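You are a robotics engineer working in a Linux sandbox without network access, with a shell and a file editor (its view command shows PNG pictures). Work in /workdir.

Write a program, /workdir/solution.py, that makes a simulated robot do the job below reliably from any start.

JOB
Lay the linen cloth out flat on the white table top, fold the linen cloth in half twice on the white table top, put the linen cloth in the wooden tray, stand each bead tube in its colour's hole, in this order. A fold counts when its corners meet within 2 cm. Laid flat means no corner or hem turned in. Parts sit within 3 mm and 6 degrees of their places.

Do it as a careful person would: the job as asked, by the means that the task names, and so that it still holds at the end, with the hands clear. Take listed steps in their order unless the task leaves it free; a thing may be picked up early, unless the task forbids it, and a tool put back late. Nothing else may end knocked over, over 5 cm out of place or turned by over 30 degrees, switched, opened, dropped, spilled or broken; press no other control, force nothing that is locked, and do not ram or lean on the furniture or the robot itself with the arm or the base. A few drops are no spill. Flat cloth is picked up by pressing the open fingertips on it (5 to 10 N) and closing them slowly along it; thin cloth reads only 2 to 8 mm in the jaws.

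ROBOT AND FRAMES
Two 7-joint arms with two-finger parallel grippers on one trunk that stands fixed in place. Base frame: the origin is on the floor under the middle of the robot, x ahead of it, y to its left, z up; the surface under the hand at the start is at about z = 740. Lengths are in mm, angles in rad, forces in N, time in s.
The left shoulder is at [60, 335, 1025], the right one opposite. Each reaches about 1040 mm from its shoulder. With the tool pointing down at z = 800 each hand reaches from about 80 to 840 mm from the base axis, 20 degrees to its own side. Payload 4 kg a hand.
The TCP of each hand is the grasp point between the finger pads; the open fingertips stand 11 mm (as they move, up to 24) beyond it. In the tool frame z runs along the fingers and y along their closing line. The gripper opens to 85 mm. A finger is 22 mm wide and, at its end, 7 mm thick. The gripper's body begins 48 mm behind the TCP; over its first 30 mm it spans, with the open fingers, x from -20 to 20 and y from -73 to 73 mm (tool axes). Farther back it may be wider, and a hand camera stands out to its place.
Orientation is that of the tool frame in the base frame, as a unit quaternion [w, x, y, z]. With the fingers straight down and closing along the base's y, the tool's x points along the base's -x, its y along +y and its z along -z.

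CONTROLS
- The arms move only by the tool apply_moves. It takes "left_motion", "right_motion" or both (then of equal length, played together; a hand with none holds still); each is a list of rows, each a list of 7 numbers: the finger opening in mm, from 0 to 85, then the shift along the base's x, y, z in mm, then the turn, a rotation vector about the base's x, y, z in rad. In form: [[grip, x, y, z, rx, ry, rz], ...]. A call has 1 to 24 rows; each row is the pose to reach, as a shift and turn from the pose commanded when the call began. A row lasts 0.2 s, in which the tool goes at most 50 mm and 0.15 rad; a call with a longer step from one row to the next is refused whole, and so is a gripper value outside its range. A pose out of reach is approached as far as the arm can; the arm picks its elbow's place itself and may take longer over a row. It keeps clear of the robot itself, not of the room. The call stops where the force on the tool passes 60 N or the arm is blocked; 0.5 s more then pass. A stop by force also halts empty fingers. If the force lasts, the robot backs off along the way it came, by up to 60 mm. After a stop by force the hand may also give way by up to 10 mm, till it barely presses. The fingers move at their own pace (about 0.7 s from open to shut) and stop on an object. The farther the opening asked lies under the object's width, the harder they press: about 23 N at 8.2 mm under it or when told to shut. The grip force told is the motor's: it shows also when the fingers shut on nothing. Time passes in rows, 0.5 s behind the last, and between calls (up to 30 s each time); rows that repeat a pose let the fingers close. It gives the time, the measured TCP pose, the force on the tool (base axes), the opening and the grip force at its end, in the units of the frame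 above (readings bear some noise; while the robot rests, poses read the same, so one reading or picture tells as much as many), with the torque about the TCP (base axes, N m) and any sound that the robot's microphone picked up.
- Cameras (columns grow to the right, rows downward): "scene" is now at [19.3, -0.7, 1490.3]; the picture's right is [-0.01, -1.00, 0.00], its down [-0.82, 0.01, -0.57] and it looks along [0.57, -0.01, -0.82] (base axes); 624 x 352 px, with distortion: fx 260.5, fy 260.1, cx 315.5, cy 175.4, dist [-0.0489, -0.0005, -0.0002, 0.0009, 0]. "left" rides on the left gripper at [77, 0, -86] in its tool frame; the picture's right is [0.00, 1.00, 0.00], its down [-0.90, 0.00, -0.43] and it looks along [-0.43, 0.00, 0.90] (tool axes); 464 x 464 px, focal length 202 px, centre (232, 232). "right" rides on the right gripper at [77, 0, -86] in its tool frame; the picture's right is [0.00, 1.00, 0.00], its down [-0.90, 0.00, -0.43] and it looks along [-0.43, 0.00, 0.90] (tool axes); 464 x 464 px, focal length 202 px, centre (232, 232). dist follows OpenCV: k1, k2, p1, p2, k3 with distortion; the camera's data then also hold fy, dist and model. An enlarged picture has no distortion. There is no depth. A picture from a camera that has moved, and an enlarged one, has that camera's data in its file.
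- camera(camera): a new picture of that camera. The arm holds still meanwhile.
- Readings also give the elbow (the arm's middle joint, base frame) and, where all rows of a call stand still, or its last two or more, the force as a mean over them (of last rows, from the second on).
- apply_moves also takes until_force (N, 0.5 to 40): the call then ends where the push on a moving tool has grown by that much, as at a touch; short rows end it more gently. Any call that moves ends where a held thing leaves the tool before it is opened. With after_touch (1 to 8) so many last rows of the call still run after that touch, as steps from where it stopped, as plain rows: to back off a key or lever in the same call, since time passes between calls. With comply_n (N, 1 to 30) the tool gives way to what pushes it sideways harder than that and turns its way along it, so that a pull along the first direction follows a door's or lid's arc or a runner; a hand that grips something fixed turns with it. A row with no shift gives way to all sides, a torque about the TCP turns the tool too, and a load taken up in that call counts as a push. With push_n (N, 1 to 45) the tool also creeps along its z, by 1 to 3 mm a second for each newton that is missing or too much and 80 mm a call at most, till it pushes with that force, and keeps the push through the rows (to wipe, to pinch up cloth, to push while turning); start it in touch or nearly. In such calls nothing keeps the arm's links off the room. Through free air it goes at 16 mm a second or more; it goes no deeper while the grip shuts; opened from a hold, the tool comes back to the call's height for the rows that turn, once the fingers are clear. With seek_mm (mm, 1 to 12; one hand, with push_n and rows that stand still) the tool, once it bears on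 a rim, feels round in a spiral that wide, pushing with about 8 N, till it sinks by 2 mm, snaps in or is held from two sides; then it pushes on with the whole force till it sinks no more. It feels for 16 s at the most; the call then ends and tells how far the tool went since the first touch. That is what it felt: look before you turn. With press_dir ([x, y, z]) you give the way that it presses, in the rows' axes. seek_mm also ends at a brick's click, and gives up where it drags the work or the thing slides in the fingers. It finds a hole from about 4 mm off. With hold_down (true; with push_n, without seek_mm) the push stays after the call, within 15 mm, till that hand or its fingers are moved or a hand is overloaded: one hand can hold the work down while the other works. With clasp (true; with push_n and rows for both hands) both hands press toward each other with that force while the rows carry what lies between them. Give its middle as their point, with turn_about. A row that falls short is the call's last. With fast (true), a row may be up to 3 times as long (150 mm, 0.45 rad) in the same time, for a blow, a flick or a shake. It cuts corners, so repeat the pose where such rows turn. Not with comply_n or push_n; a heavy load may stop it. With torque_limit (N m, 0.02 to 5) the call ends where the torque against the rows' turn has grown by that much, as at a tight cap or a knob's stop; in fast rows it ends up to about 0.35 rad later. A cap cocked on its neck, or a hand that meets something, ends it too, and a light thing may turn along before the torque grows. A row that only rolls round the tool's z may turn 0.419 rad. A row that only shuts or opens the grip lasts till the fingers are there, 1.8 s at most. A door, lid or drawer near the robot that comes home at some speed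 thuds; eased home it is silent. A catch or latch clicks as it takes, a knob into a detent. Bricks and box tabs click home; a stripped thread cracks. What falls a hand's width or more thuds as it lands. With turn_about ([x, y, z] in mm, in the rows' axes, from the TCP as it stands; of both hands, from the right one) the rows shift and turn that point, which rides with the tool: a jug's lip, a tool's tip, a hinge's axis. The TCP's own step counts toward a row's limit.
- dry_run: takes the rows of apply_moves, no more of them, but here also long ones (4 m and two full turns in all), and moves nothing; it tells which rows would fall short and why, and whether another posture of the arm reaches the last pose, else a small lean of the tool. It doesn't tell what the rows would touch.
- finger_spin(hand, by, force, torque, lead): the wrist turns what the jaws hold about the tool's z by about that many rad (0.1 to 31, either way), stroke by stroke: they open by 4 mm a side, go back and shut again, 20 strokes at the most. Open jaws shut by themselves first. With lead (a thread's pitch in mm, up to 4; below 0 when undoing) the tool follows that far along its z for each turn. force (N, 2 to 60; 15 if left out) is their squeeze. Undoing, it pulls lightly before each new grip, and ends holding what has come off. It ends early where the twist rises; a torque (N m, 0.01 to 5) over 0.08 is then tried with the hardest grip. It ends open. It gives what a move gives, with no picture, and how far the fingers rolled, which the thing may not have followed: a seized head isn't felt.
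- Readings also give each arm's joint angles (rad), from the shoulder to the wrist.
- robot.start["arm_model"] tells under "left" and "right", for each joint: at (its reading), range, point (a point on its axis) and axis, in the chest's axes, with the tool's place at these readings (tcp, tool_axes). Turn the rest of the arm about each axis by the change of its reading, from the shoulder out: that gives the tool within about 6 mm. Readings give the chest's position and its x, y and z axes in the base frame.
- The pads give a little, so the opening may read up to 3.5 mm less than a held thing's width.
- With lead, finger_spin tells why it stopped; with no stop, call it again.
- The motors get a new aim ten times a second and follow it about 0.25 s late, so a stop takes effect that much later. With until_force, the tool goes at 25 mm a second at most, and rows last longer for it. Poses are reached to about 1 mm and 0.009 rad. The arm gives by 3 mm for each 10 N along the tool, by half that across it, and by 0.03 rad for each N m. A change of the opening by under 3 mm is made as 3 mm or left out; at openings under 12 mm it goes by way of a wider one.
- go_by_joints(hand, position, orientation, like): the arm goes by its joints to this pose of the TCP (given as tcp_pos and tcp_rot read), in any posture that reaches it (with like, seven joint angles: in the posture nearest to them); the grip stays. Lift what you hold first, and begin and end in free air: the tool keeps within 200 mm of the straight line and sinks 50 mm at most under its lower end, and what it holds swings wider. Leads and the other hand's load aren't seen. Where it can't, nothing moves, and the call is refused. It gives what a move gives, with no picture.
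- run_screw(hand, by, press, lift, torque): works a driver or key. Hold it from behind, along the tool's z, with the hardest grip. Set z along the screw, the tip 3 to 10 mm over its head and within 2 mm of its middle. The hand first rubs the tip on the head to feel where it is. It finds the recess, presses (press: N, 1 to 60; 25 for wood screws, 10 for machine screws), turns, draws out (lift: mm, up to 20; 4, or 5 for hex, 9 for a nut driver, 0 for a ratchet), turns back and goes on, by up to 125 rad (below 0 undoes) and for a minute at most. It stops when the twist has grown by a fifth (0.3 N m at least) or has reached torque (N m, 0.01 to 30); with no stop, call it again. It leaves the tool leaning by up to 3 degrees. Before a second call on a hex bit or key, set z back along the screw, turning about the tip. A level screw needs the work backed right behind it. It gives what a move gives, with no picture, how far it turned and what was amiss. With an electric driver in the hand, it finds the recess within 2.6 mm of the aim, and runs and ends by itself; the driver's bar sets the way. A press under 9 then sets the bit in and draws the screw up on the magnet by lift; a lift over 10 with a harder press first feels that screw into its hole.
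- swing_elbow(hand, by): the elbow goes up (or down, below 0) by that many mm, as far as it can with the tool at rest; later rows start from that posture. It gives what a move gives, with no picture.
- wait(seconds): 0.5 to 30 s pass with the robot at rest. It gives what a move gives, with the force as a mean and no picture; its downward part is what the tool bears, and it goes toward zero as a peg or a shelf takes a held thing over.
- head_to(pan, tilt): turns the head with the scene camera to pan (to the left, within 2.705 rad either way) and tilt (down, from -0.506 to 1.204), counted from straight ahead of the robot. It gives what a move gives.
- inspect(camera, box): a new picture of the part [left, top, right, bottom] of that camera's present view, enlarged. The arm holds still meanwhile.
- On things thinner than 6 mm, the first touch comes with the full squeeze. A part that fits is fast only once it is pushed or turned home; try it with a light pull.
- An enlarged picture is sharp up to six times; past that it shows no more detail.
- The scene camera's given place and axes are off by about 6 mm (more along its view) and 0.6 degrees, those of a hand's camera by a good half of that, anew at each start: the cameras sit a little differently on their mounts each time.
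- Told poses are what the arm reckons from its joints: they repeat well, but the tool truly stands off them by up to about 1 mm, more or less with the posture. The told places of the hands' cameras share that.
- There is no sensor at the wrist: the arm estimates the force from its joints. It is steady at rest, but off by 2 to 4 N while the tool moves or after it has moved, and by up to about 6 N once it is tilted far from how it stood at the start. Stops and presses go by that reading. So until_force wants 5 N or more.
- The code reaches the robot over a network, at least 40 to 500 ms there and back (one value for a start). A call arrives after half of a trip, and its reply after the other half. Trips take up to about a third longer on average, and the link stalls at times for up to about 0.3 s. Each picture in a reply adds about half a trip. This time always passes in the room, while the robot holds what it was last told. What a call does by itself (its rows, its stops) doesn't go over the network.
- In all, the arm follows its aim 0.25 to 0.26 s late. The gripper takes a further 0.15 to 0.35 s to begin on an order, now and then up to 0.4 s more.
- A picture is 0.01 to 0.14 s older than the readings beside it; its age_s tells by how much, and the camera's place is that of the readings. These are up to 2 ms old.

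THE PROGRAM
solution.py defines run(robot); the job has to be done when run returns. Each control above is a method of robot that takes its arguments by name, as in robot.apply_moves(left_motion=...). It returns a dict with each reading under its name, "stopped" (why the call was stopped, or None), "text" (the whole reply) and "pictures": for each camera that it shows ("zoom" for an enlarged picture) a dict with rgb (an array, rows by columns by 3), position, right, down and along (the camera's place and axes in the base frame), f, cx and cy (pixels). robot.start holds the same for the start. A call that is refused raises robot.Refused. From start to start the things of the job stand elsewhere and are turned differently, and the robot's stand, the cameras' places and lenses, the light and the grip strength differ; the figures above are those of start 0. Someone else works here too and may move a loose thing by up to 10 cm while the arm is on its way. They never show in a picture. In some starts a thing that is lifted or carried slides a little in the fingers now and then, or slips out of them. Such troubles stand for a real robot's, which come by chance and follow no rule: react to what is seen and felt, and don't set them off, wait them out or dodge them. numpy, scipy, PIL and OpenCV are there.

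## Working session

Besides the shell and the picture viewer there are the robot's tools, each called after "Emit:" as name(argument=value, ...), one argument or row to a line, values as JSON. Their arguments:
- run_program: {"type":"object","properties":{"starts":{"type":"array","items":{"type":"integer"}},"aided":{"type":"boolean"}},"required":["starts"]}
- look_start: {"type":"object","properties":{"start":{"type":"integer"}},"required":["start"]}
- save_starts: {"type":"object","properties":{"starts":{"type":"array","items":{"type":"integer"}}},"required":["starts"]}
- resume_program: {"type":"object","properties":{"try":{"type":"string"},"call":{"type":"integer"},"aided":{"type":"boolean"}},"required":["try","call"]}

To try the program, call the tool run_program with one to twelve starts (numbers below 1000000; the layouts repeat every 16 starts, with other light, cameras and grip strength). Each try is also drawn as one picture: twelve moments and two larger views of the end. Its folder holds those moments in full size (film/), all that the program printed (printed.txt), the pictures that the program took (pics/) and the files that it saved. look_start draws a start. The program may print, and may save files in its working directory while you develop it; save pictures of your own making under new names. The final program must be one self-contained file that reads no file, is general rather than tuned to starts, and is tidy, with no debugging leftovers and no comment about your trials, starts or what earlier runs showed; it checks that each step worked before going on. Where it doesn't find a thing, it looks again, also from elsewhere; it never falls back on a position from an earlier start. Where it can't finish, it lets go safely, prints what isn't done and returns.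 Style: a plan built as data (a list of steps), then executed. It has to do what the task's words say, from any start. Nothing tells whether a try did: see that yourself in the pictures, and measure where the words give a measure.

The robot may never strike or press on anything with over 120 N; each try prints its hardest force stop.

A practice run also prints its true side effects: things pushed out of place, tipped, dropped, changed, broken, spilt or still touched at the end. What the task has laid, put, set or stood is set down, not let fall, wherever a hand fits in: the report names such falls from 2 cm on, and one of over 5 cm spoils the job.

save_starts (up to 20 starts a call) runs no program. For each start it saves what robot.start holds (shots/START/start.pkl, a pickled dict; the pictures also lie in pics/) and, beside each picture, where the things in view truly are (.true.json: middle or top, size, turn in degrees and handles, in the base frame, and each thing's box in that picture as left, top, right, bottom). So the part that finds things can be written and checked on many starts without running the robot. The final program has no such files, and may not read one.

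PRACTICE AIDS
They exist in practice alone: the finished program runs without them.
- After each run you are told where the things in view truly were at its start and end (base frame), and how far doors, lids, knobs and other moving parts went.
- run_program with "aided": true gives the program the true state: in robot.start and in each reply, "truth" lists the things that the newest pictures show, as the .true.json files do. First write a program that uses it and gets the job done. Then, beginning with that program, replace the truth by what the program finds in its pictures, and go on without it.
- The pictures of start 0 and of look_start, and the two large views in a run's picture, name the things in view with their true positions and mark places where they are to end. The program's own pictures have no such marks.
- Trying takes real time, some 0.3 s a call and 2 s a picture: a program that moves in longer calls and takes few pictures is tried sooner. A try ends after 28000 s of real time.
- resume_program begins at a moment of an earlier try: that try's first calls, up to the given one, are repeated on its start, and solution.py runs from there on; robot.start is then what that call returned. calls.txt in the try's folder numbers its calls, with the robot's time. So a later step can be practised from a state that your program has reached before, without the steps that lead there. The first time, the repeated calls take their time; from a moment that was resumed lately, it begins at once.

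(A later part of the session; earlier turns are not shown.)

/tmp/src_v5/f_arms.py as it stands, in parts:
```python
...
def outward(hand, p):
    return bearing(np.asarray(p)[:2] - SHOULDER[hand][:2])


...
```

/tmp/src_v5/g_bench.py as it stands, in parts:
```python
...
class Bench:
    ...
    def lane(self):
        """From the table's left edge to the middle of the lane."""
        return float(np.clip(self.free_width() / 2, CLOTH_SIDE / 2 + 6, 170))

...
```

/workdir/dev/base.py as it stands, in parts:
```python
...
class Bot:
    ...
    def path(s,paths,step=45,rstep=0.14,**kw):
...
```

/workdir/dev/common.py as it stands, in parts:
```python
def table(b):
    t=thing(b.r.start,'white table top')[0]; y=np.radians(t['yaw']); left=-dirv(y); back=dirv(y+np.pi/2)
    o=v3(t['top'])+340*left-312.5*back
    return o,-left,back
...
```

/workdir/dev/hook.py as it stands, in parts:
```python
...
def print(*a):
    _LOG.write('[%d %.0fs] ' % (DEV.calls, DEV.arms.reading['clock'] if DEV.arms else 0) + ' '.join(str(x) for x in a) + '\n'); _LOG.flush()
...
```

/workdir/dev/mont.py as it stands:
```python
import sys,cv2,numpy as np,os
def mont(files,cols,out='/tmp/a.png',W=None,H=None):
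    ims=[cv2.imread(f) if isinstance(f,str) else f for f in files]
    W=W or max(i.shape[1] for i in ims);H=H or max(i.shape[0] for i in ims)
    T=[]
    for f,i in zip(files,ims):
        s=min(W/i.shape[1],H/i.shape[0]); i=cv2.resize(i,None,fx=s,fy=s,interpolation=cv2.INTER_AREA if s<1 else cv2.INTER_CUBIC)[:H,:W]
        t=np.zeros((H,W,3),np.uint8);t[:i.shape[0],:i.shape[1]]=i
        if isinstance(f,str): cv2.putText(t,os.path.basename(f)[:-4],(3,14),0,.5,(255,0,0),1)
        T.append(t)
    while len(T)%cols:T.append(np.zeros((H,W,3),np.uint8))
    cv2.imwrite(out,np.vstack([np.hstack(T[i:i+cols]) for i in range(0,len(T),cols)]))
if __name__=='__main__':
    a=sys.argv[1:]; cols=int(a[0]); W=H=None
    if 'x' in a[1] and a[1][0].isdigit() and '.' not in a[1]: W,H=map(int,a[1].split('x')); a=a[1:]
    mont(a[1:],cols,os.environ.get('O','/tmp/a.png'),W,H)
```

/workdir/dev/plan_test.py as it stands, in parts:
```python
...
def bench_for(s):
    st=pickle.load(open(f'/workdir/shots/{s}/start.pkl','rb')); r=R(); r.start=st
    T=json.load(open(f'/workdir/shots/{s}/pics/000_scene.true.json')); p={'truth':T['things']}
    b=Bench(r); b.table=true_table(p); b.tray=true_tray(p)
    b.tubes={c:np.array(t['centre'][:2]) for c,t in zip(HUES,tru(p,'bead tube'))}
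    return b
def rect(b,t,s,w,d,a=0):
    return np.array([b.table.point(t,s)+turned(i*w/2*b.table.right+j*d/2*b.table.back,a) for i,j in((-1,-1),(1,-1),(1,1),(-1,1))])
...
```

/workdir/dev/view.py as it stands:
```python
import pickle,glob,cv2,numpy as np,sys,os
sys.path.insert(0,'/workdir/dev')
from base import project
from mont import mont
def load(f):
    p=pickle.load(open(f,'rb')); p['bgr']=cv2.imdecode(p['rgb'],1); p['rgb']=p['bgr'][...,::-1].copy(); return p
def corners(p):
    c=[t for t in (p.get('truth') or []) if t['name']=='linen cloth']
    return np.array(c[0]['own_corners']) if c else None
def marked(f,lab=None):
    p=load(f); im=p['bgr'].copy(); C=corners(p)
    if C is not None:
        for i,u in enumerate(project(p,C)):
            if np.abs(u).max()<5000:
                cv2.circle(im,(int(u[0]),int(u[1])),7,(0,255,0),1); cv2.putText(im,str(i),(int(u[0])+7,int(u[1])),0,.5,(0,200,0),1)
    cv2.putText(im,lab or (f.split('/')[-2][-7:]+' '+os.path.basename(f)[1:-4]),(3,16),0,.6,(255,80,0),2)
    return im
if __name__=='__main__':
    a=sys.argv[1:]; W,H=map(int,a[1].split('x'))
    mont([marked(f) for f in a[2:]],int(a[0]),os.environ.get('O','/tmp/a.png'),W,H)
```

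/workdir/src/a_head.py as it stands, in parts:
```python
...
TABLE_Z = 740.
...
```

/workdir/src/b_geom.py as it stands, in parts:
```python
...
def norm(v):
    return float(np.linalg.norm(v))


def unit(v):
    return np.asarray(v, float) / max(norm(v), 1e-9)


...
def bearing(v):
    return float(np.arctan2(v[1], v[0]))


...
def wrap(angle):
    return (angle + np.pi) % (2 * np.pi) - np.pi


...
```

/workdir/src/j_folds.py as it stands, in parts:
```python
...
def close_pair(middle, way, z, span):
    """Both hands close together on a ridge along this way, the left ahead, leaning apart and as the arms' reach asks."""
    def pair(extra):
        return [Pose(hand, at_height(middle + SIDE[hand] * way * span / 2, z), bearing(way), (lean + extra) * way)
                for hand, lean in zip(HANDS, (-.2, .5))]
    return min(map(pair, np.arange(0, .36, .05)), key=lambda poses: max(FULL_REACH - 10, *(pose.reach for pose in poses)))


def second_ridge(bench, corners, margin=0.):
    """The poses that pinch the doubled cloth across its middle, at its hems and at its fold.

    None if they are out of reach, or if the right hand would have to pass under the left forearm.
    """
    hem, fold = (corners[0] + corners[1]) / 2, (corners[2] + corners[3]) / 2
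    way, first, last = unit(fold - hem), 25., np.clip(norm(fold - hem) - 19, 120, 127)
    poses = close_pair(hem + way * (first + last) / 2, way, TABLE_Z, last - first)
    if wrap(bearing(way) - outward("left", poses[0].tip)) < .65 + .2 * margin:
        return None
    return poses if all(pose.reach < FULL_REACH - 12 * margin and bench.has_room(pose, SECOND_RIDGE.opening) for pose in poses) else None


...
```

```bash
cd /workdir; cat src/c_picture.py src/d_things.py src/k_tubes.py dev/hook.py; cat /tmp/mounts.py | head -30; cat /tmp/exp.py
```

```text
# ---------------------------------------------------------------- pictures

class View:
    """A picture with its camera; mount is a correction of the camera's place and axes, in its own axes."""

    def __init__(self, picture, camera="scene", mount=np.zeros(6)):
        told = np.stack([picture["right"], picture["down"], picture["along"]], 1)
        self.picture, self.camera = picture, camera
        self.position = picture["position"] + told @ mount[:3]
        self.axes = told @ turn(mount[3:])
        self.focal = np.array([picture["f"], picture.get("fy", picture["f"])])
        self.centre = np.array([picture["cx"], picture["cy"]])
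        self.size = np.array(picture["rgb"].shape[1::-1])

    def pixel(self, p):
        d = (np.asarray(p, float) - self.position) @ self.axes
        flat = d[..., :2] / np.maximum(d[..., 2:], 1.)
        if self.picture.get("dist") is not None:
            k1, k2 = self.picture["dist"][:2]
            r2 = np.minimum((flat ** 2).sum(-1, keepdims=True), 3.)
            flat = flat * (1 + k1 * r2 + k2 * r2 ** 2)
        return self.centre + self.focal * flat

    def shows(self, p):
        pixel = self.pixel(p)
        return np.all((pixel > 2) & (pixel < self.size - 2), -1)

    def relevel(self, p, z_from, z_to):
        """Where the ray through a point at one height meets another height."""
        eye = self.position
        return eye[:2] + (np.asarray(p) - eye[:2]) * (eye[2] - z_to) / (eye[2] - z_from)

    def sample(self, points):
        pixel = self.pixel(points).astype(np.float32) - .5
        return cv2.remap(self.balanced(), pixel[..., 0], pixel[..., 1], cv2.INTER_LINEAR)

    def balanced(self):
        """The colours, scaled so that the table top comes out white."""
        if not hasattr(self, "_balanced"):
            rgb = cv2.GaussianBlur(self.picture["rgb"].astype(np.float32), (0, 0), .6) + 3
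            darkest = rgb.min(2)
            self._balanced = rgb / np.median(rgb[darkest >= np.percentile(darkest, 88)], axis=0)
        return self._balanced

    def from_above(self, middle, half, z, step=1.):
        """The level plane at height z as seen from straight above, and the place of each of its pixels."""
        ticks = np.arange(-half, half + step / 2, step)
        places = np.stack(np.meshgrid(middle[0] + ticks, middle[1] + ticks, indexing="ij"), -1)
        return self.sample(at_height(places, z)), places


def tint(image, hue, width=14.):
    """How strongly each pixel shows this hue: its saturation, fading as its own hue differs."""
    hsv = cv2.cvtColor(image, cv2.COLOR_RGB2HSV)
    off = (hsv[..., 0] - hue + 180) % 360 - 180
    return hsv[..., 1] * np.exp(-(off / width) ** 4) * (hsv[..., 2] > .1)


def cloth_mask(image):
    red, green, blue = np.moveaxis(image, -1, 0)
    return (red > 1.3 * green) & (red > 1.25 * blue) & (np.abs(green - blue) < .2 * (red - np.minimum(green, blue)))


def opened(mask, size):
    return cv2.morphologyEx(mask.astype(np.uint8), cv2.MORPH_OPEN, disc(size))


def closed(mask, size):
    return cv2.morphologyEx(mask.astype(np.uint8), cv2.MORPH_CLOSE, disc(size))


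def disc(size):
    return cv2.getStructuringElement(cv2.MORPH_ELLIPSE, (size, size))


def blobs(mask, places):
    """The places of the pixels of each connected part of the mask, the largest first."""
    count, labels, stats, _ = cv2.connectedComponentsWithStats(mask.astype(np.uint8))
    return [places[labels == 1 + k] for k in np.argsort(-stats[1:, cv2.CC_STAT_AREA])[:12]]


def rim_points(view, middle, z, radii, hue, angles):
    """Where a colour ends, going outward from the middle along each of these bearings."""
    steps = np.arange(*radii, .2)
    ways = np.stack([np.cos(angles), np.sin(angles)], -1)
    colours = view.sample(at_height(middle + ways[:, None] * steps[:, None], z))
    shares = colours / np.maximum(colours.sum(-1, keepdims=True), 1e-3)
    fall = -gaussian_filter1d(shares, 2, axis=1, order=1)
    own = np.median(shares[:, :4].reshape(-1, 3), 0) - np.median(shares[:, -4:].reshape(-1, 3), 0)
    edge = (fall @ own).argmax(1)
    coloured = tint(colours, hue, 20)[np.arange(len(angles)), np.maximum(edge - 8, 0)] > .15
    return (middle + ways * steps[edge, None])[coloured & (edge > 2) & (edge < len(steps) - 3)]


# ---------------------------------------------------------------- finding the table, the tray and the tubes

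def find_table(view):
    """The bright rectangle of the table's size whose edges stand out best."""
    step, half = 4., 700.
    middle = np.array([650., 0.])
    image, places = view.from_above(middle, half, TABLE_Z, step)
    seen = view.shows(at_height(places, TABLE_Z))
    light = np.where(seen, np.minimum(image.min(2), 1.1), np.nan).astype(np.float32)
    wide, deep = (int(round(size / step / 2)) for size in TABLE_SIZE)
    centre = (half / step, half / step)
    best = (0., None)
    for degrees in np.arange(-89, 90, 1.):
        spun = cv2.warpAffine(light, cv2.getRotationMatrix2D(centre, -degrees, 1), light.shape, borderValue=np.nan)
        score = 0
        for axis, offset, window in ((0, deep, (2 * wide, 1)), (1, wide, (1, 2 * deep))):
            rise = np.clip(np.nan_to_num(np.roll(spun, -1, axis) - np.roll(spun, 1, axis)), -.15, .15)
            rise, slack = cv2.blur(rise, window), np.ones((3, 3), np.uint8)
            score = score + np.roll(cv2.dilate(rise, slack), offset, axis) + np.roll(cv2.dilate(-rise, slack), -offset, axis)
        score = cv2.GaussianBlur(score * cv2.blur(np.nan_to_num(spun), (2 * wide, 2 * deep)), (0, 0), 1)
        if score.max() > best[0]:
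            depth, leftward = np.array(np.unravel_index(score.argmax(), score.shape)) * step - half
            back = heading(np.radians(degrees))
            corner = middle + (depth - TABLE_SIZE[1] / 2) * back + (leftward + TABLE_SIZE[0] / 2) * left_of(back)
            best = (score.max(), Table(corner, back))
    return best[1] if best[0] > .2 else None


def refine_table(view, table):
    """The table again, from a near view of its front and left edges."""
    lines = []
    offsets = np.arange(-30, 30, .5)
    for along, inward in ((table.right, table.back), (table.back, table.right)):
        feet = table.corner + np.arange(35, 420, 4)[:, None] * along
        points = feet[:, None] + offsets[:, None] * inward
        light = view.sample(at_height(points, TABLE_Z)).min(2)
        rise = gaussian_filter1d(light, 2, axis=1, order=1)
        edge = rise.argmax(1)
        good = view.shows(at_height(points, TABLE_Z)).all(1) & (rise.max(1) > .03) & (light[:, -8:].min(1) > .6)
        if good.sum() < 20:
            return table
        lines.append(fit_line(points[np.arange(len(feet)), edge][good]))
    back = unit(left_of(lines[0][1]) + lines[1][1])
    if abs(lines[0][1] @ lines[1][1]) > .04 or back @ table.back < .995:
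        return table
    return Table(meeting((lines[0][0], -left_of(back)), (lines[1][0], back)), back)


def find_rings(view, middle, half):
    """The middle of each coloured ring of the rack that shows well."""
    image, places = view.from_above(middle, half, RACK_Z)
    inner, outer = RING_RADII
    radius = np.hypot(*np.mgrid[-24:25, -24:25])
    band, beside = (radius > inner) & (radius < outer), (radius < inner - 1) | (radius > outer + 1) & (radius < outer + 4)
    pattern = (band / band.sum() - beside / beside.sum()).astype(np.float32)
    rings = {}
    for colour, hue in HUES.items():
        match = cv2.filter2D(tint(image, hue), -1, pattern)
        if match.max() < .07:
            continue
        guess = places[np.unravel_index(match.argmax(), match.shape)]
        rim = rim_points(view, guess, RACK_Z, (outer - 3.5, outer + 3.5), hue, np.linspace(0, 2 * np.pi, 72, endpoint=False))
        if len(rim) >= 30:
            centre, size, share = fit_circle(rim, guess, outer)
            if abs(size - outer) < 1.5 and share * len(rim) >= 26:
                rings[colour] = centre
    return rings


def find_tray(view, middle, half):
    """The tray, from the row of rings on its rack."""
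    rings = find_rings(view, middle, half)
    if len(rings) < 2:
        return None
    rank, seen = np.array([rank_of(colour) for colour in rings]), np.array(list(rings.values()))
    row = unit((rank - rank.mean()) @ seen)
    rack = seen.mean(0) - rank.mean() * HOLE_PITCH * row
    if np.abs(rack + rank[:, None] * HOLE_PITCH * row - seen).max() > 4:
        return None
    return Tray(rack - HOLES_FROM_TRAY * left_of(row), left_of(row))


def find_wood(view, table):
    """The middle of the largest patch of wood on the table."""
    image, places = view.from_above(table.middle, 480, RACK_Z, 3.)
    patches = blobs(opened(tint(image, WOOD_HUE, 11) > .2, 5) & table.holds(places, -10), places)
    if not patches or len(patches[0]) * 9 < .15 * np.prod(TRAY_SIZE):
        return None
    return np.array(cv2.minAreaRect(patches[0].astype(np.float32))[0], float)


def spot_cap(view, colour, middle, half, allowed=None, z=CAP_Z):
    """Roughly where a cap of this colour is: the best round spot of its size, or None."""
    image, places = view.from_above(middle, half, z, 1.5)
    radius = np.hypot(*np.mgrid[-12:13, -12:13]) * 1.5
    x, y = np.mgrid[-12:13, -12:13]
    away = unit(middle - view.position[:2])
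    inside = radius < CAP_RADIUS - 1
    around = (radius > CAP_RADIUS + 1) & (radius < CAP_RADIUS + 6) & (x * away[0] + y * away[1] > -5)
    match = cv2.filter2D(tint(image, HUES[colour], 16), -1, (inside / inside.sum() - around / around.sum()).astype(np.float32))
    if allowed is not None:
        match = match * allowed(places)
    return places[np.unravel_index(match.argmax(), match.shape)] if match.max() > .11 else None


def measure_cap(view, colour, guess, z=CAP_Z):
    """Middle and radius of a cap's top at this height, from the part of its rim that faces away from the camera."""
    away = guess - view.position[:2]
    spread = 1.7 if norm(away) > CAP_RADIUS else np.pi
    for _ in range(2):
        rim = rim_points(view, guess, z, (CAP_RADIUS - 4.5, CAP_RADIUS + 4.5), HUES[colour],
                         bearing(away) + np.linspace(-spread, spread, 60))
        if len(rim) < 24:
            return None
        guess, radius, share = fit_circle(rim, guess, CAP_RADIUS)
    return (guess, radius) if share > .55 else None


# ---------------------------------------------------------------- the bead tubes

TUBE_HAND = "right"
HOLD_HEIGHT = 44.       # above the tube's foot
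CARRY_CLEARANCE = 7.
TUBE_GRIP = 10.


def tube_pose(bench, p, foot_z, lean, opening):
    """A pose that holds a tube standing here, with that lean and with room for the fingers."""
    out = outward(TUBE_HAND, p)
    for twist in sorted(np.arange(-1.4, 1.5, .2), key=abs):
        pose = holding(p, foot_z, out + twist, lean)
        if pose.at(z=850).reach < FULL_REACH + 15 and bench.has_room(pose, opening, 2.):
            return pose
    return None


def holding(p, foot_z, yaw, lean):
    pose = Pose(TUBE_HAND, at_height(p, foot_z + HOLD_HEIGHT), yaw, lean * heading(yaw))
    return replace(pose, tip=pose.tip + 9 * pose.axes[:, 2])


def see_cap(bench, colour, p, z=CAP_Z, half=45.):
    """Middle of the cap near p, if an upright tube's cap is there at this height."""
    view = bench.arms.close_view(TUBE_HAND, around(p, z, half + 10))
    guess = spot_cap(view, colour, p, half, z=z)
    cap = None if guess is None else measure_cap(view, colour, guess, z)
    print("cap", colour, cap and (cap[0] - p, round(cap[1], 2)))  #D
    return cap[0] if cap and abs(cap[1] - CAP_RADIUS) < 1. else None


def route(bench, start, goal):
    """A way for a tube's foot that keeps low over the open table, as points with their heights."""
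    cell = 10.
    grid = np.stack(np.meshgrid(*(np.arange(-20, size + 21, cell) for size in TABLE_SIZE), indexing="ij"), -1)
    places = bench.table.point(grid[..., :1], grid[..., 1:])
    over_well = bench.tray.inside(places) > -18
    floor = np.maximum(bench.top_at(places, 27.), np.where(over_well, RACK_Z, TABLE_Z))
    toll = 1 + (floor - TABLE_Z) / 7 + 6 * over_well + 12 * ~bench.table.holds(places, 22) \
        + 30 * (np.linalg.norm(places - SHOULDER[TUBE_HAND][:2], axis=-1) > max(norm(p - SHOULDER[TUBE_HAND][:2]) for p in (start, goal)) + 25)
    first, last = (np.unravel_index(np.linalg.norm(places - p, axis=-1).argmin(), floor.shape) for p in (start, goal))
    came_from, queue = {}, [(0., last, last)]
    while first not in came_from:
        cost, here, before = heapq.heappop(queue)
        if here not in came_from:
            came_from[here] = before
            for dx, dy in np.ndindex(3, 3):
                there = (here[0] + dx - 1, here[1] + dy - 1)
                if 0 <= there[0] < floor.shape[0] and 0 <= there[1] < floor.shape[1]:
                    heapq.heappush(queue, (cost + toll[there] * np.hypot(dx - 1, dy - 1), there, here))
    cells = [first]
    while cells[-1] != last:
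        cells.append(came_from[cells[-1]])
    points = gaussian_filter1d(np.array([start, *(places[c] for c in cells), goal]), 1, axis=0, mode="nearest")
    points[0], points[-1] = start, goal
    heights = maximum_filter1d([floor[c] for c in (first, *cells, last)], 3) + CARRY_CLEARANCE
    return np.column_stack([points, heights])[sorted({*range(0, len(points), 2), len(points) - 1})]


def pick_tube(bench, colour):
    """Take the standing tube in the fingers; gives where it stands."""
    arms = bench.arms
    tube = bench.tubes.pop(colour, None)
    if tube is None:
        tube = bench.search(partial(bench.tube_in, colour=colour))
    if tube is None:
        raise Trouble(f"the {colour} tube was not found")
    needs = [level_pose(TUBE_HAND, p, CAP_Z, outward(TUBE_HAND, p)) for p in (tube, bench.tray.hole(colour))]
    if None in needs:
        raise Trouble(f"the {colour} tube is out of reach")
    lean = max(norm(pose.lean) for pose in needs)
    arms.travel(holding(tube, TABLE_Z + 60, outward(TUBE_HAND, tube), lean), opening=60)
    tube = see_cap(bench, colour, tube)
    if tube is None:
        raise Trouble(f"the {colour} tube does not stand where it was seen")
    pose = tube_pose(bench, tube, TABLE_Z, lean, 44) or tube_pose(bench, tube, TABLE_Z, lean + .3, 36)
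    if pose is None:
        raise Trouble(f"there is no room for the fingers round the {colour} tube")
    arms.move(*[pose.at(z=CAP_Z + 14)] * 2, opening=44)
    if arms.move(pose, until_force=7):
        raise Trouble(f"the fingers met something beside the {colour} tube")
    arms.grip([TUBE_HAND], TUBE_GRIP)
    if not 16 < arms.gap(TUBE_HAND) < 28:
        raise Trouble(f"the fingers did not get the {colour} tube")
    return tube


def carry_tube(bench, start, goal):
    """Take the held tube, low over the table, to just above the goal."""
    now = bench.arms.pose(TUBE_HAND)
    lean = norm(now.lean)
    end = tube_pose(bench, goal, HOLE_FLOOR_Z, lean, 34) or holding(goal, HOLE_FLOOR_Z, outward(TUBE_HAND, goal), lean)
    way = route(bench, start, goal)
    twists = np.linspace(now.twist, end.twist, len(way))
    bench.arms.move(*(holding(p, p[2], outward(TUBE_HAND, p) + twist, lean) for p, twist in zip(way, twists)), step=32)


def set_tube_down(bench):
    """Lower the held tube till it stands, and let go of it."""
    arms = bench.arms
    now = arms.pose(TUBE_HAND)
    arms.move(now.at(z=TABLE_Z + HOLD_HEIGHT - 14), step=5, until_force=6)
    arms.grip([TUBE_HAND], 40)
    arms.rise([TUBE_HAND], 60)


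def free_spot(bench, near):
    """The nearest place on the table, off the lane, with room all round for the fingers."""
    places = bench.table.point(*np.mgrid[400:TABLE_SIZE[0] - 50:10, 50:TABLE_SIZE[1] - 50:10].reshape(2, -1, 1))
    free = (bench.top_at(places, 55.) == 0) & (bench.tray.distance(places) > 0)
    reach = np.linalg.norm(places - SHOULDER[TUBE_HAND][:2], axis=1)
    return places[np.argmin(np.linalg.norm(places - near, axis=1) + 3 * np.maximum(reach - 690, 0) + 1000 * ~free)]


def clear_lane(bench):
    """Stand the tubes that are in the cloth's way aside. True if there were any."""
    limit = bench.lane() + CLOTH_SIDE / 2 + 50, 470
    in_way = [colour for colour, tube in bench.tubes.items() if np.all(bench.table.place(tube) < limit)]
    for colour in in_way:
        bench.arms.park("left")
        tube = pick_tube(bench, colour)
        spot = free_spot(bench, tube)
        carry_tube(bench, tube, spot)
        set_tube_down(bench)
        bench.tubes[colour] = spot
    return bool(in_way)


def stand_tube(bench, colour):
    arms = bench.arms
    bench.placed.discard(colour)
    bench.look_over()
    tube = pick_tube(bench, colour)
    for _ in range(3):
        hole = bench.tray.hole(colour)
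        carry_tube(bench, tube, hole)
        tube, now = hole, arms.pose(TUBE_HAND)
        ring = find_rings(arms.close_view(TUBE_HAND, around(hole, RACK_Z, 50)), hole, 45).get(colour)
        print("ring", None if ring is None else ring - hole)  #D
        if ring is not None:
            break
        bench.tray = bench.tray_in(arms.view(TUBE_HAND)) or bench.tray_in(arms.view("scene")) or bench.tray
    else:
        raise Trouble(f"the {colour} hole was not seen")
    seated = holding(ring, HOLE_FLOOR_Z, now.yaw, norm(now.lean))
    arms.move(*[hover(seated, RACK_Z - HOLE_FLOOR_Z + 6)] * 2)
    arms.move(hover(seated, -3), step=5, until_force=6)
    print("down", arms.pose(TUBE_HAND).tip - seated.tip)  #D
    if arms.pose(TUBE_HAND).tip[2] > seated.tip[2] + 12:
        arms.rows({TUBE_HAND: [[TUBE_GRIP, 0, 0, 0, 0, 0, 0]] * 3}, push_n=9, seek_mm=6, press_dir=DOWN, until_force=40)
        print("seek", arms.pose(TUBE_HAND).tip - seated.tip)  #D
    arms.grip([TUBE_HAND], 36)
    arms.rise([TUBE_HAND], 50)
    cap = see_cap(bench, colour, ring, HOLE_FLOOR_Z + TUBE_HEIGHT)
    if cap is None or norm(cap - ring) > 3.5:
        raise Trouble(f"the {colour} tube does not sit in its hole")
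    bench.placed.add(colour)



# ======== development hooks
import pickle, sys, traceback
np.set_printoptions(precision=1, suppress=True, linewidth=200, legacy='1.25')
_LOG = open('log.txt', 'w'); _say = print
class Cap(BaseException): pass
class DEV: cap = 1000; n = 0; calls = 0; truth = {}; arms = None; raw = []
def print(*a):
    _LOG.write('[%d %.0fs] ' % (DEV.calls, DEV.arms.reading['clock'] if DEV.arms else 0) + ' '.join(str(x) for x in a) + '\n'); _LOG.flush()
def _note(o):
    if 'truth' in o:
        DEV.raw = o['truth']
        for t in o['truth']: DEV.truth[t['name'] + ('' if 'centre' in t else ' top')] = t
_call = Arms.call
def _dev_call(self, control, **kw):
    if DEV.arms is None: _note(self.robot.start)
    DEV.arms = self; DEV.calls += 1
    if self.reading['clock'] > DEV.cap: print('CAP'); raise Cap()
    o = _call(self, control, **kw); _note(o)
    if o.get('stopped') and 'until_force' not in kw: print('STOPPED', o['stopped'])
    if control == 'apply_moves' and 'short' in o['text']: print('SHORT', [l for l in o['text'].split('\n') if 'short' in l])
    if control in ('camera', 'inspect'):
        p = o['pictures']['zoom' if control == 'inspect' else kw['camera']]; q = dict(p); DEV.n += 1
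        q['rgb'] = cv2.imencode('.png', p['rgb'][..., ::-1])[1]; q['truth'] = DEV.raw; q['camera'] = kw['camera']; q['mount'] = self.mounts[kw['camera']]
        q['read'] = {k: v for k, v in self.reading.items() if k not in ('pictures', 'truth', 'text', 'arm_model')}
        f = sys._getframe(1)
        while f.f_code.co_name in ('view', 'close_view', 'search', '<lambda>', 'find', '<listcomp>'): f = f.f_back
        pickle.dump(q, open('d%03d_%s.pkl' % (DEV.calls, f.f_code.co_name), 'wb'))
    return o
Arms.call = _dev_call
def true_corners(): return np.array(DEV.truth['linen cloth']['own_corners'])
def attempt(f, *a):
    try: return f(*a)
    except Trouble as e: print('TROUBLE', f.__name__, a[1:], e)
    except Exception: print(traceback.format_exc())
def report(bench, cloth, holds=None, what=None):
    C = true_corners(); T = bench.table
    if not holds:
        print('STATE', 'area', round(cloth.area / CLOTH_SIDE ** 2, 2), 'open', DEV.truth['linen cloth']['lies_open'], (cloth.flaw() or 'FLAT') if cloth.area > .8 * CLOTH_SIDE ** 2 else '', np.round(np.c_[T.place(C), C[:, 2] - 740]).astype(int).tolist())
    else:
        print('  ACT', {None: 'kite', 1: 'away', -1: 'toward'}[what], *['%s c%d@%d a%d l%.2f lean%.1f' % (h.pose.hand[0], np.linalg.norm(C[:, :2] - h.corner.point, axis=1).argmin(), np.linalg.norm(C[:, :2] - h.corner.point, axis=1).min(), h.corner.angle, h.corner.chance, norm(h.pose.lean)) for h in holds], 'L%d' % norm(holds[0].corner.point - holds[-1].corner.point))
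def look_away(b): b.arms.robot.head_to(pan=-2.6, tilt=-.4)
def variant():
    k=int(open('/tmp/count').read()); open('/tmp/count','w').write(str(k+1)); return k
def rel(b):
    C=true_corners(); return np.round(np.c_[b.table.place(C),C[:,2]-740]).astype(int).tolist()
def dists():
    C=true_corners(); return {'%d%d'%(i,j):int(round(norm(C[i]-C[j]))) for i in range(4) for j in range(i) if norm(C[i]-C[j])<90}
def tent(b,poses,seen):
    m=(poses[0].tip+poses[1].tip)[:2]/2; a=unit(poses[1].tip-poses[0].tip)[:2]; C=true_corners()[:,:2]-m
    print('  tent',[b.arms.gap(h) for h in HANDS],'seen',seen.tolist(),'true',C@left_of(a),C@a)
def quick(robot):
    b=Bench(robot); b.arms.view('scene'); t=DEV.truth['white table top top']; y=np.radians(t['yaw']); back=heading(y+np.pi/2)
    b.table=Table(np.array(t['top'][:2])+340*left_of(back)-312.5*back,back)
    top=np.array(DEV.truth['wooden tray top']['top'][:2]); c=DEV.truth['wooden tray']; mid=np.array(c['centre'][:2])
    u=max((heading(np.radians(c['yaw'])+k*np.pi/2) for k in range(4)),key=lambda u:u@(mid-top)); b.tray=Tray((top+mid-25*u)/2,u); b.to_fold=back
    k=min(MOUNTS,key=lambda k:norm(np.array(k)-b.arms.head['position'])); print('mount key',norm(np.array(k)-b.arms.head['position'])); b.arms.mounts.update({c:np.array(m) for c,m in MOUNTS[k].items()})
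    return b
def peek(b,p,hand='left',yaw=None,lean=.9,r=45):
    yaw=outward(hand,p) if yaw is None else yaw
    pose=Pose(hand,at_height(p,750),yaw,lean*heading(yaw)); pose=replace(pose,tip=pose.tip-pose.axes@[40,0,110])
    b.arms.travel(pose,opening=85,height=820); b.arms.close_view(hand,around(p,750,r))
def snap(b,p=None,r=190):
    b.arms.head=b.arms.head or b.arms.robot.camera(camera='scene')['pictures']['scene']
    b.arms.close_view('scene',around(b.table.point(145,130) if p is None else p,780,r))
    if max(abs(true_corners()[:,2]-740))<500: print('  ',[b.arms.gap(h) for h in HANDS],rel(b))
def verdict(b,tag):
    c=look_at_cloth(b,true_corners()[:,:2].mean(0)*.5+.5*np.array(DEV.truth['linen cloth']['centre'][:2]),150); C=true_corners()
    print('RESULT',tag,'MAX',round(max(norm(x-y) for x in C for y in C)),rel(b),'top',DEV.truth['linen cloth']['top_z']-740,'open',DEV.truth['linen cloth']['lies_open']); return c
_run=run
def run(robot):
    try: (globals().get('exp') or _run)(robot)
    except Cap: pass
    except Exception: print(traceback.format_exc())
MOUNTS={(23.0, -8.7, 1495.7): {'right': [2.46152, -0.29415, 4.89173, -0.0008, 0.00758, 0.00197], 'scene': [-1.35052, 2.63711, -1.43446, -0.00545, -0.0046, -0.00581], 'left': [-2.84147, 2.27509, -9.24361, 0.00668, -0.00024, 0.00012]}, (17.0, 7.6, 1488.2): {'right': [1.94066, 2.56955, 0.4423, 0.00087, -0.00044, -0.00045], 'scene': [1.47715, 0.31337, 0.34993, -0.00196, 0.00453, 0.00359], 'left': [1.85873, 2.02591, -1.73288, 0.00247, 0.00213, 0.00071]}, (18.8, 7.3, 1490.3): {'right': [-1.17837, -2.34021, 9.13319, 0.00331, -0.00254, -0.00102], 'scene': [1.35577, 3.47236, -1.51343, -0.00801, 0.00414, 0.0051], 'left': [-0.6416, -0.61897, 0.65429, 0.00463, 0.00051, 0.00021]}, (20.2, -5.7, 1491.7): {'right': [0.32197,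 0.65736, -3.68514, 0.00438, 0.00558, 0.00191], 'scene': [1.23179, -2.13783, 2.0802, 0.0038, 0.00448, 0.00165], 'left': [1.02195, -1.31011, 8.26172, -0.00826, -0.0017, -0.001]}, (23.1, 5.1, 1495.5): {'right': [4.31395, 3.13323, -1.10769, 0.00136, 0.00071, 0.00015], 'scene': [2.62166, 1.56636, -3.00069, -0.00487, 0.00933, 0.00508], 'left': [-2.266, -1.61869, 1.13872, -0.0033, -0.00414, -0.00138]}, (17.6, -19.2, 1491.3): {'right': [-0.82529, -0.55097, -3.33571, -0.00335, -0.00072, -0.00021], 'scene': [0.34271, 0.55241, 0.85441, -0.00199, 0.00172, 0.00117], 'left': [2.12656, -1.00104, 4.00195, 0.00181, -0.00598, -0.00308]}, (23.7, 5.7, 1496.3): {'right': [-0.181, -1.6832, 4.82687, -0.00969, -0.00067, -0.00032], 'scene': [1.41165, -2.91425, -0.33432, 0.01036, 0.00286, -0.00274], 'left': [0.48607, -0.09692, -0.48395, -0.00491, -0.00722, -0.00206]}}
def sides():
    C=true_corners(); return np.linalg.norm(C-np.roll(C,-1,0),axis=1).round().tolist(),np.linalg.norm(C[:2]-C[2:],axis=1).round().tolist(),(C[:,2]-740).tolist()
def exp(robot):
    b=quick(robot); b.look_over(); T=b.table; a=b.arms
    cloth=look_at_cloth(b); way=1; F=cloth.frame(T.back)
    cs=[min(cloth.corners,key=lambda c:norm(c.point-p)) for p in (F[3],F[2])]
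    lefts,rights=(hold_options(b,hand,corner,lay_place(b,HEM_LAY[way][-1][0],-SIDE[hand]*HEM_SPAN/2),SIDE[hand]*T.right-way*T.back) for hand,corner in zip(HANDS,cs))
    holds=[lefts[0][1],rights[0][1]]; take_corners(b,holds); print('lane',b.lane(),[h.pose.twist for h in holds])
    def hands_at(depth,height,span,y=0):
        return [upright(hand,lay_place(b,depth,-SIDE[hand]*span/2),TABLE_Z+height,hold.final_yaw+SIDE[hand]*y).within(700) for hand,hold in zip(HANDS,holds)]
    a.move([a.pose(h).at(z=TABLE_Z+210).within() for h in HANDS],hands_at(100,300,190),step=40)
    for span,y in ((208,0),(208,.8),(208,1.3),(222,.8),(222,0),(208,-.6),(190,0)):
        a.move(*[hands_at(100,300,span,y)]*3,step=10)
        a.close_view('scene',around(T.point(150,100),880,230)); print(span,y,rel(b),np.round(a.reading['left_ft_force']),[a.gap(h) for h in HANDS])
```

```bash
cd /workdir; cat dev/load.py; cat > /tmp/t10.py <<'E'
import sys; sys.path.insert(0,'/workdir/dev')
from plan_test import *
for s in range(16):
    b=bench_for(s)
    C=rect(b,b.lane(),130,277,138)
    hem, fold = (C[0] + C[1]) / 2, (C[2] + C[3]) / 2
    way=unit(fold-hem); poses=close_pair(hem+way*75,way,TABLE_Z,95)
    print(s,'corner',b.table.corner.round(),'hem',hem.round(),'rel %.2f'%wrap(bearing(way)-outward('left',poses[0].tip)),'relR %.2f'%wrap(bearing(way)-outward('right',poses[1].tip)),[round(p.reach) for p in poses],[round(norm(p.lean),2) for p in poses])
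E
python3 /tmp/t10.py; for s in 18 19 20 22 24 29 30; do echo == $s; grep -E "turn|Could not|STOPPED|SHORT" runs/044_start$s/log.txt | cut -c1-260 | head -8; done
```

```text
import sys,glob,pickle,os,time
sys.path.insert(0,'/workdir/dev')
from view import load
from mont import mont
for _f in sorted(glob.glob('/workdir/src/[a-z]_*.py')): exec(compile(open(_f).read(),_f,'exec'))
def tru(p,n): return [t for t in p['truth'] if t['name']==n]
def true_table(p):
    t=tru(p,'white table top')[0]; y=np.radians(t['yaw']); back=heading(y+np.pi/2)
    return Table(np.array(t['top'][:2])+340*left_of(back)-312.5*back,back)
def true_tray(p):
    T=tru(p,'wooden tray'); top=np.array([t for t in T if 'top' in t][0]['top'][:2]); c=[t for t in T if 'centre' in t][0]; mid=np.array(c['centre'][:2])
    y=np.radians(c['yaw']); u=max((heading(y+k*np.pi/2) for k in range(4)),key=lambda u:u@(mid-top))
    return Tray((top+mid-25*u)/2,u)
np.set_printoptions(precision=1,suppress=True,linewidth=200)
0 corner [723. 426.] hem [646. 263.] rel -0.55 relR -1.55 [750, 849] [0.2, 0.5]
1 corner [360. 363.] hem [420. 204.] rel 0.26 relR -0.95 [566, 585] [0.2, 0.5]
2 corner [723. 497.] hem [658. 345.] rel -0.67 relR -1.61 [743, 924] [0.2, 0.5]
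3 corner [410. 313.] hem [472. 167.] rel 0.30 relR -0.85 [625, 574] [0.2, 0.5]
4 corner [360. 363.] hem [420. 210.] rel 0.25 relR -0.95 [565, 591] [0.2, 0.5]
5 corner [723. 426.] hem [653. 269.] rel -0.56 relR -1.55 [754, 858] [0.2, 0.5]
6 corner [410. 363.] hem [470. 193.] rel 0.26 relR -0.88 [617, 597] [0.2, 0.5]
7 corner [360. 363.] hem [420. 214.] rel 0.25 relR -0.96 [564, 595] [0.2, 0.5]
8 corner [410. 413.] hem [470. 268.] rel 0.13 relR -0.94 [604, 664] [0.2, 0.5]
9 corner [460. 363.] hem [520. 200.] rel 0.23 relR -0.83 [664, 628] [0.2, 0.5]
10 corner [360. 363.] hem [420. 213.] rel 0.25 relR -0.95 [564, 594] [0.2, 0.5]
11 corner [360. 313.] hem [422. 143.] rel 0.38 relR -0.89 [584, 530] [0.2, 0.5]
12 corner [360. 263.] hem [422.  93.] rel 0.46 relR -0.83 [603, 486] [0.2, 0.5]
13 corner [723. 497.] hem [646. 334.] rel -0.66 relR -1.61 [733, 908] [0.2, 0.5]
14 corner [360. 263.] hem [422. 110.] rel 0.44 relR -0.85 [596, 501] [0.2, 0.5]
15 corner [410. 413.] hem [470. 267.] rel 0.13 relR -0.94 [605, 663] [0.2, 0.5]
== 18
== 19
[109 290s] Could not fold the cloth in half again: the ridge did not run across the cloth's middle.
== 20
[126 326s] STOPPED stopped in row 18 (right hand): the held thing left the tool; the commanded pose is now the measured one
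[215 550s] STOPPED stopped in row 9 (left hand): the arm was blocked (forearm on the other arm); the commanded pose is now the measured one
== 22
[116 265s] STOPPED stopped in row 2 (right hand): the held thing left the tool; the commanded pose is now the measured one
[190 445s] SHORT ['right hand out of reach, approached as far as the arm can: row 15 (row 15: the arm would meet the other arm; short by 39.0 mm and 0.017 rad)']
[190 445s] Could not fold the cloth in half again: the left hand fell short of its aim.
[196 462s] SHORT ['right hand out of reach, approached as far as the arm can: row 16 (row 16: the arm would meet the other arm; short by 41.0 mm and 0.017 rad)']
[196 462s] Could not fold the cloth in half again: the left hand fell short of its aim.
[202 481s] SHORT ['right hand out of reach, approached as far as the arm can: row 15 (row 15: the arm would meet the other arm; short by 39.0 mm and 0.017 rad)']
[202 481s] Could not fold the cloth in half again: the left hand fell short of its aim.
[208 496s] SHORT ['right hand out of reach, approached as far as the arm can: row 15 (row 15: the arm would meet the other arm; short by 39.0 mm and 0.017 rad)']
== 24
[118 268s] STATE area 0.96 open 0.97 a corner is turned in [[299, 46, 5], [283, 306, 11], [19, 314, 1], [25, 43, 1]]
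[131 296s] STATE area 0.97 open 0.98 a corner is turned in [[279, 46, 5], [267, 316, 7], [-1, 314, 1], [5, 43, 1]]
[219 507s] SHORT ['right hand out of reach, approached as far as the arm can: row 15 (row 15: the arm would meet the other arm; short by 12.0 mm and 0.0 rad)']
[219 507s] Could not fold the cloth in half again: the left hand fell short of its aim.
[225 523s] SHORT ['right hand out of reach, approached as far as the arm can: row 15 (row 15: the arm would meet the other arm; short by 36.0 mm and 0.017 rad)']
[225 523s] Could not fold the cloth in half again: the left hand fell short of its aim.
[231 538s] SHORT ['right hand out of reach, approached as far as the arm can: row 15 (row 15: the arm would meet the other arm; short by 33.0 mm and 0.017 rad)']
[231 538s] Could not fold the cloth in half again: the left hand fell short of its aim.
== 29
[116 275s]   turn 0.65 [174.4 107.3] [220. 150.]
== 30
[169 430s] Could not fold the cloth in half again: the ridge did not run across the cloth's middle.
[199 508s] Could not fold the cloth in half again: the ridge did not run across the cloth's middle.
[219 556s] Could not fold the cloth in half again: the ridge did not run across the cloth's middle.
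[239 604s] Could not fold the cloth in half again: the ridge did not run across the cloth's middle.
```

```bash
cd /workdir; tail -22 runs/044_start20/log.txt | cut -c1-220; echo; sed -n '/STEP fold the cloth in half again/,$p' runs/044_start29/log.txt | head -20 | cut -c1-220; ls runs | tail -20; ls dev
```

```text
[183 468s]   stroke left [247.4 290.3] 41
[186 478s]   stroke left [262.6  94.3] 22
[189 486s]   stroke left [33.2 88.1] 19
[196 502s] STATE area 0.94 open 0.94 it is not spread out [[14, 335, 8], [253, 304, 3], [308, 84, 5], [35, 71, 2]]
[196 502s]   stroke left [266.1 305.2] 33
[199 512s]   stroke left [52.5 89.7] 20
[202 521s]   stroke left [288.9 100.3] 20
[209 538s] STATE area 0.93 open 0.94 it is not spread out [[21, 334, 8], [259, 304, 2], [316, 84, 5], [44, 75, 2]]
[210 538s]   ACT toward l c3@2 a92 l0.94 lean0.0 r c2@0 a89 l1.00 lean0.0 L271
[215 550s] STOPPED stopped in row 9 (left hand): the arm was blocked (forearm on the other arm); the commanded pose is now the measured one
[215 550s] TROUBLE a move was stopped: stopped in row 9 (left hand): the arm was blocked (forearm on the other arm); the commanded pose is now the measured one
[222 565s] STATE area 0.87 open 0.88 it is not spread out [[22, 335, 7], [262, 294, 4], [309, 81, 11], [49, 78, 2]]
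[222 565s]   stroke left [67.8 96. ] 35
[225 574s]   stroke left [275.8 295.4] 38
[228 583s]   stroke left [293.9  98.2] 25
[235 598s] STATE area 0.91 open 0.92 it is not spread out [[25, 331, 8], [261, 300, 2], [318, 78, 9], [48, 73, 2]]
[236 598s]   ACT toward l c3@2 a82 l0.89 lean0.0 r c2@0 a83 l0.93 lean0.0 L269
[242 612s] pinched [('left', 2.0), ('right', 2.5)]
[244 618s] span 205 [2.0, 2.5]
[252 638s] STATE area 0.93 open 0.93 it is not spread out [[10, 279, 9], [244, 241, 2], [287, 20, 8], [19, 14, 1]]
[253 638s]   ACT away l c3@2 a85 l0.98 lean0.0 r c0@2 a89 l0.71 lean0.5 L265
[255 644s] CAP

[116 275s] STEP fold the cloth in half again
[116 275s]   frame [278.4 125.5 277.4 122.2] fill 1.00 skew 1.1 {'21': 10, '30': 8}
[116 275s]   turn 0.65 [174.4 107.3] [220. 150.]
[124 300s] STATE area 0.45 open 0.47  [[152, 15, 8], [362, 184, 5], [362, 192, 4], [151, 18, 1]]
[124 300s]   frame [280.  124.6 279.2 122. ] fill 1.00 skew 1.6 {'21': 9, '30': 8}
[128 321s] pinched [('left', 3.2), ('right', 2.8)]
[130 323s]   tent [3.2, 2.8] seen [[97.0, 90.0]] true [-91.9  80.7  91.9 -92.9] [62.9 65.1 57.6 63. ]
[138 347s] STATE area 0.25 open 0.26  [[260, 53, 7], [250, 74, 1], [240, 56, 1], [252, 49, 1]]
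[138 347s]   frame [131.5 146.1 127.6 149.8] fill 1.00 skew 5.9 {'10': 24, '20': 22, '21': 21, '30': 10, '31': 25, '32': 15}
[138 347s] STEP put the cloth in the tray
[138 347s]   frame [131.5 146.1 127.6 149.8] fill 1.00 skew 5.9 {'10': 24, '20': 22, '21': 21, '30': 10, '31': 25, '32': 15}
[138 347s]   carry left [0. 0.] twist 0.8 -1.7487258259040703e-16
[142 358s] pinched [('left', 10.5)]
[144 363s]   aloft {'10': 54, '20': 40, '21': 39, '30': 39, '31': 49, '32': 13}
[146 363s]   tray moved 0.5931948408919492
[153 382s] STATE area 0.25 open 0.25  [[604, 80, 25], [587, 68, 6], [575, 54, 6], [575, 53, 9]]
[153 382s]   in tray -5.909971795220457 1.0052082343507627 [-11.1 -12.5] {'10': 29, '20': 43, '21': 18, '30': 43, '31': 19, '32': 3} 769.0
[153 382s] STEP take the hands clear
[154 386s] All steps are done.
044_start28
044_start29
044_start30
045_start19
046_start19
047_start19
048_start19
049_start19
050_start19
051_start19
052_start19
053_start19
054_start18
055_start18
056_start18
057_start18
058_start18
059_start18
060_start18
061_start19
b2.sh
base.py
brief.sh
collect.py
common.py
flaps.py
hook.py
kin.py
last.sh
layouts.py
load.py
mk.sh
mont.py
mot.py
mounts.py
plan_test.py
states.py
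traymove.py
view.py
vis.py
```

```bash
cd /workdir; python3 - <<'E'
p='src/j_folds.py'; s=open(p).read()
s=s.replace('''    if wrap(bearing(way) - outward("left", poses[0].tip)) < .65 + .2 * margin:''','''    if wrap(bearing(way) - outward("left", poses[0].tip)) < np.interp(poses[0].reach, (630, 690), (.42, -.1)) + .2 * margin:''')
open(p,'w').write(s)
E
python3 dev/plan_test.py 2>&1 | cut -c1-250
```

```text
  turn 0.65 [170. 130.] [200. 160.]
0 free 360.0 lane 170.0 None True ['0.27 tw0.87', '0.09 tw0.15'] [('0.06', '-0.4'), ('0.10', '-0.4'), ('0.00', '0.3'), ('0.12', '0.4')] carry left 0.00 tw 1.0 0.3 reach 700 0 0.4s
 moved [316.  292.5] [400. 280.]
  turn 0.39 [159. 130.] [160. 130.]
1 free 318.0 lane 159.0 None True ['0.00 tw-1.55', '0.00 tw0.85'] [('0.00', '-0.1'), ('0.00', '-0.2'), ('0.00', '0.3'), ('0.00', '0.2')] carry right 0.00 tw 0.7 1.3 reach 519 0 0.2s
  turn 0.91 [154. 130.] [160. 160.]
2 free 308.0 lane 154.0 None True ['0.30 tw0.76', '0.27 tw0.07'] [('0.10', '-0.4'), ('0.28', '-0.4'), ('0.00', '0.5'), ('0.44', '0.7')] carry left 0.00 tw 0.9 1.4 reach 544 1 0.2s
  turn 0.00 [146. 130.] [170. 170.]
3 free 292.0 lane 146.0 None True ['0.00 tw-1.48', '0.00 tw0.94'] [('0.00', '0.0'), ('0.00', '-0.0'), ('0.00', '0.1'), ('0.00', '0.0')] carry right 0.05 tw 0.8 0.2 reach 711 0 0.2s
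  turn 0.39 [153. 130.] [160. 130.]
4 free 306.0 lane 153.0 None True ['0.00 tw-1.56', '0.00 tw0.84'] [('0.00', '-0.1'), ('0.00', '-0.2'), ('0.00', '0.3'), ('0.00', '0.2')] carry right 0.00 tw 0.7 0.9 reach 694 0 0.3s
  turn 0.65 [161. 130.] [200. 160.]
5 free 322.0 lane 161.0 None True ['0.30 tw0.86', '0.12 tw0.14'] [('0.08', '-0.4'), ('0.12', '-0.4'), ('0.00', '0.3'), ('0.12', '0.4')] carry left 0.45 tw 1.0 -0.0 reach 706 0 0.3s
  turn 0.00 [170. 130.] [200. 180.]
6 free 360.0 lane 170.0 None True ['0.00 tw-1.53', '0.00 tw0.91'] [('0.00', '0.0'), ('0.00', '-0.0'), ('0.00', '0.1'), ('0.00', '0.1')] carry right 0.20 tw 0.8 -0.3 reach 693 0 0.2s
  turn 0.52 [149. 130.] [160. 180.]
7 free 298.0 lane 149.0 None True ['0.00 tw-1.57', '0.00 tw0.84'] [('0.00', '-0.1'), ('0.00', '-0.2'), ('0.00', '0.4'), ('0.00', '0.4')] carry left 0.00 tw 1.9 1.7 reach 634 1 0.2s
  turn 0.91 [145. 130.] [150. 160.]
8 free 290.0 lane 145.0 None True ['0.00 tw-1.67', '0.06 tw0.82'] [('0.00', '-0.4'), ('0.00', '-0.4'), ('0.00', '0.7'), ('0.32', '0.6')] carry left 0.00 tw -1.4 -1.4 reach 678 0 0.2s
9 free 326.0 lane 163.0 None True ['0.00 tw-1.55', '0.06 tw0.94'] [0.2, 0.5] carry left 0.00 tw -1.3 -0.9 reach 707 1 0.1s
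  turn 0.39 [150. 130.] [160. 130.]
10 free 300.0 lane 150.0 None True ['0.00 tw-1.57', '0.00 tw0.84'] [('0.00', '-0.1'), ('0.00', '-0.2'), ('0.00', '0.3'), ('0.00', '0.2')] carry right 0.10 tw 0.7 0.9 reach 714 -1 0.2s
  turn 0.26 [170. 130.] [170. 120.]
11 free 350.0 lane 170.0 None True ['0.00 tw-1.42', '0.00 tw0.93'] [('0.00', '-0.1'), ('0.00', '-0.2'), ('0.00', '0.1'), ('0.00', '0.0')] carry right 0.15 tw 0.8 -0.0 reach 712 0 0.2s
12 free 354.0 lane 170.0 None True ['0.00 tw-1.32', '0.00 tw1.00'] [0.2, 0.5] carry right 0.00 tw 0.9 1.3 reach 494 1 0.1s
 moved [318.1 256.6] [400. 280.]
  turn 0.78 [170. 130.] [200. 160.]
13 free 360.0 lane 170.0 None True ['0.24 tw0.78', '0.21 tw0.07'] [('0.06', '-0.4'), ('0.24', '-0.4'), ('0.00', '0.4'), ('0.26', '0.5')] carry left 0.00 tw 0.9 1.3 reach 497 0 0.3s
14 free 306.0 lane 153.0 None True ['0.00 tw-1.35', '0.00 tw0.97'] [0.2, 0.5] carry right 0.00 tw 0.9 1.4 reach 652 0 0.1s
  turn 0.91 [146. 130.] [150. 160.]
15 free 292.0 lane 146.0 None True ['0.00 tw-1.67', '0.06 tw0.83'] [('0.00', '-0.4'), ('0.00', '-0.4'), ('0.00', '0.7'), ('0.32', '0.6')] carry left 0.00 tw -1.4 -1.3 reach 677 0 0.2s
[[ 23.3  22.8]
 [268.3  72.4]
 [216.7 327.2]
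 [-28.3 277.6]] [[ 21.   30.2]
 [296.6  44.2]
 [282.6 319.8]
 [  7.  305.8]]
```

```bash
cd /workdir; python3 - <<'E'
p='src/j_folds.py'; s=open(p).read()
s=s.replace('''np.interp(poses[0].reach, (630, 690), (.42, -.1)) + .2 * margin:''','''np.interp(poses[1].reach, (660, 690), (.42, -.1)) + .2 * margin:''')
open(p,'w').write(s)
E
python3 dev/plan_test.py 2>&1 | grep -E "turn|free" | cut -c1-50; cat dev/b2.sh dev/brief.sh
```

```text
  turn 1.30 [170. 130.] [160. 160.]
0 free 360.0 lane 170.0 None True ['0.27 tw0.87', 
  turn 0.39 [159. 130.] [160. 130.]
1 free 318.0 lane 159.0 None True ['0.00 tw-1.55',
  turn 0.91 [154. 130.] [160. 160.]
2 free 308.0 lane 154.0 None True ['0.30 tw0.76', 
  turn 0.39 [146. 130.] [160. 130.]
3 free 292.0 lane 146.0 None True ['0.00 tw-1.48',
  turn 0.39 [153. 130.] [160. 130.]
4 free 306.0 lane 153.0 None True ['0.00 tw-1.56',
  turn 1.30 [161. 130.] [160. 160.]
5 free 322.0 lane 161.0 None True ['0.30 tw0.86', 
  turn 0.39 [170. 130.] [180. 130.]
6 free 360.0 lane 170.0 None True ['0.00 tw-1.53',
  turn 0.52 [149. 130.] [160. 180.]
7 free 298.0 lane 149.0 None True ['0.00 tw-1.57',
  turn 0.91 [145. 130.] [150. 160.]
8 free 290.0 lane 145.0 None True ['0.00 tw-1.67',
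  turn 0.52 [163. 130.] [160. 140.]
9 free 326.0 lane 163.0 None True ['0.00 tw-1.55',
  turn 0.39 [150. 130.] [160. 130.]
10 free 300.0 lane 150.0 None True ['0.00 tw-1.57'
  turn 0.26 [170. 130.] [170. 120.]
11 free 350.0 lane 170.0 None True ['0.00 tw-1.42'
12 free 354.0 lane 170.0 None True ['0.00 tw-1.32'
  turn 0.78 [170. 130.] [190. 160.]
13 free 360.0 lane 170.0 None True ['0.24 tw0.78',
14 free 306.0 lane 153.0 None True ['0.00 tw-1.35'
  turn 0.91 [146. 130.] [150. 160.]
15 free 292.0 lane 146.0 None True ['0.00 tw-1.67'
sh /workdir/dev/brief.sh $1 'STATE|ACT|TROUBLE|DONE|Error|stroke|Could|CAP' 60 | sed -E 's/ l[01]\.[0-9]+//g; s/ lean[0-9.]*//g; s/stroke [^|]*\|/s/g; s/ L[0-9]*\|/|/g; s/ l\|/|/g; s/ lea?\|/|/g'
# brief.sh RUN [pattern]
for d in $(ls -d /workdir/runs/$1_start* | sort -t t -k3 -n); do echo "== ${d##*start}: $(grep -E "${2:-.}" $d/log.txt | sed -E 's/^\[([0-9]+) [0-9]+s\] +//; s/\[\[.*//; s/it is not spread out//; s/STATE +area [0-9.]+ open/->/; s/ACT //; s/ lean0.0//g' | cut -c1-${3:-110} | tr '\n' '|')"; done
```

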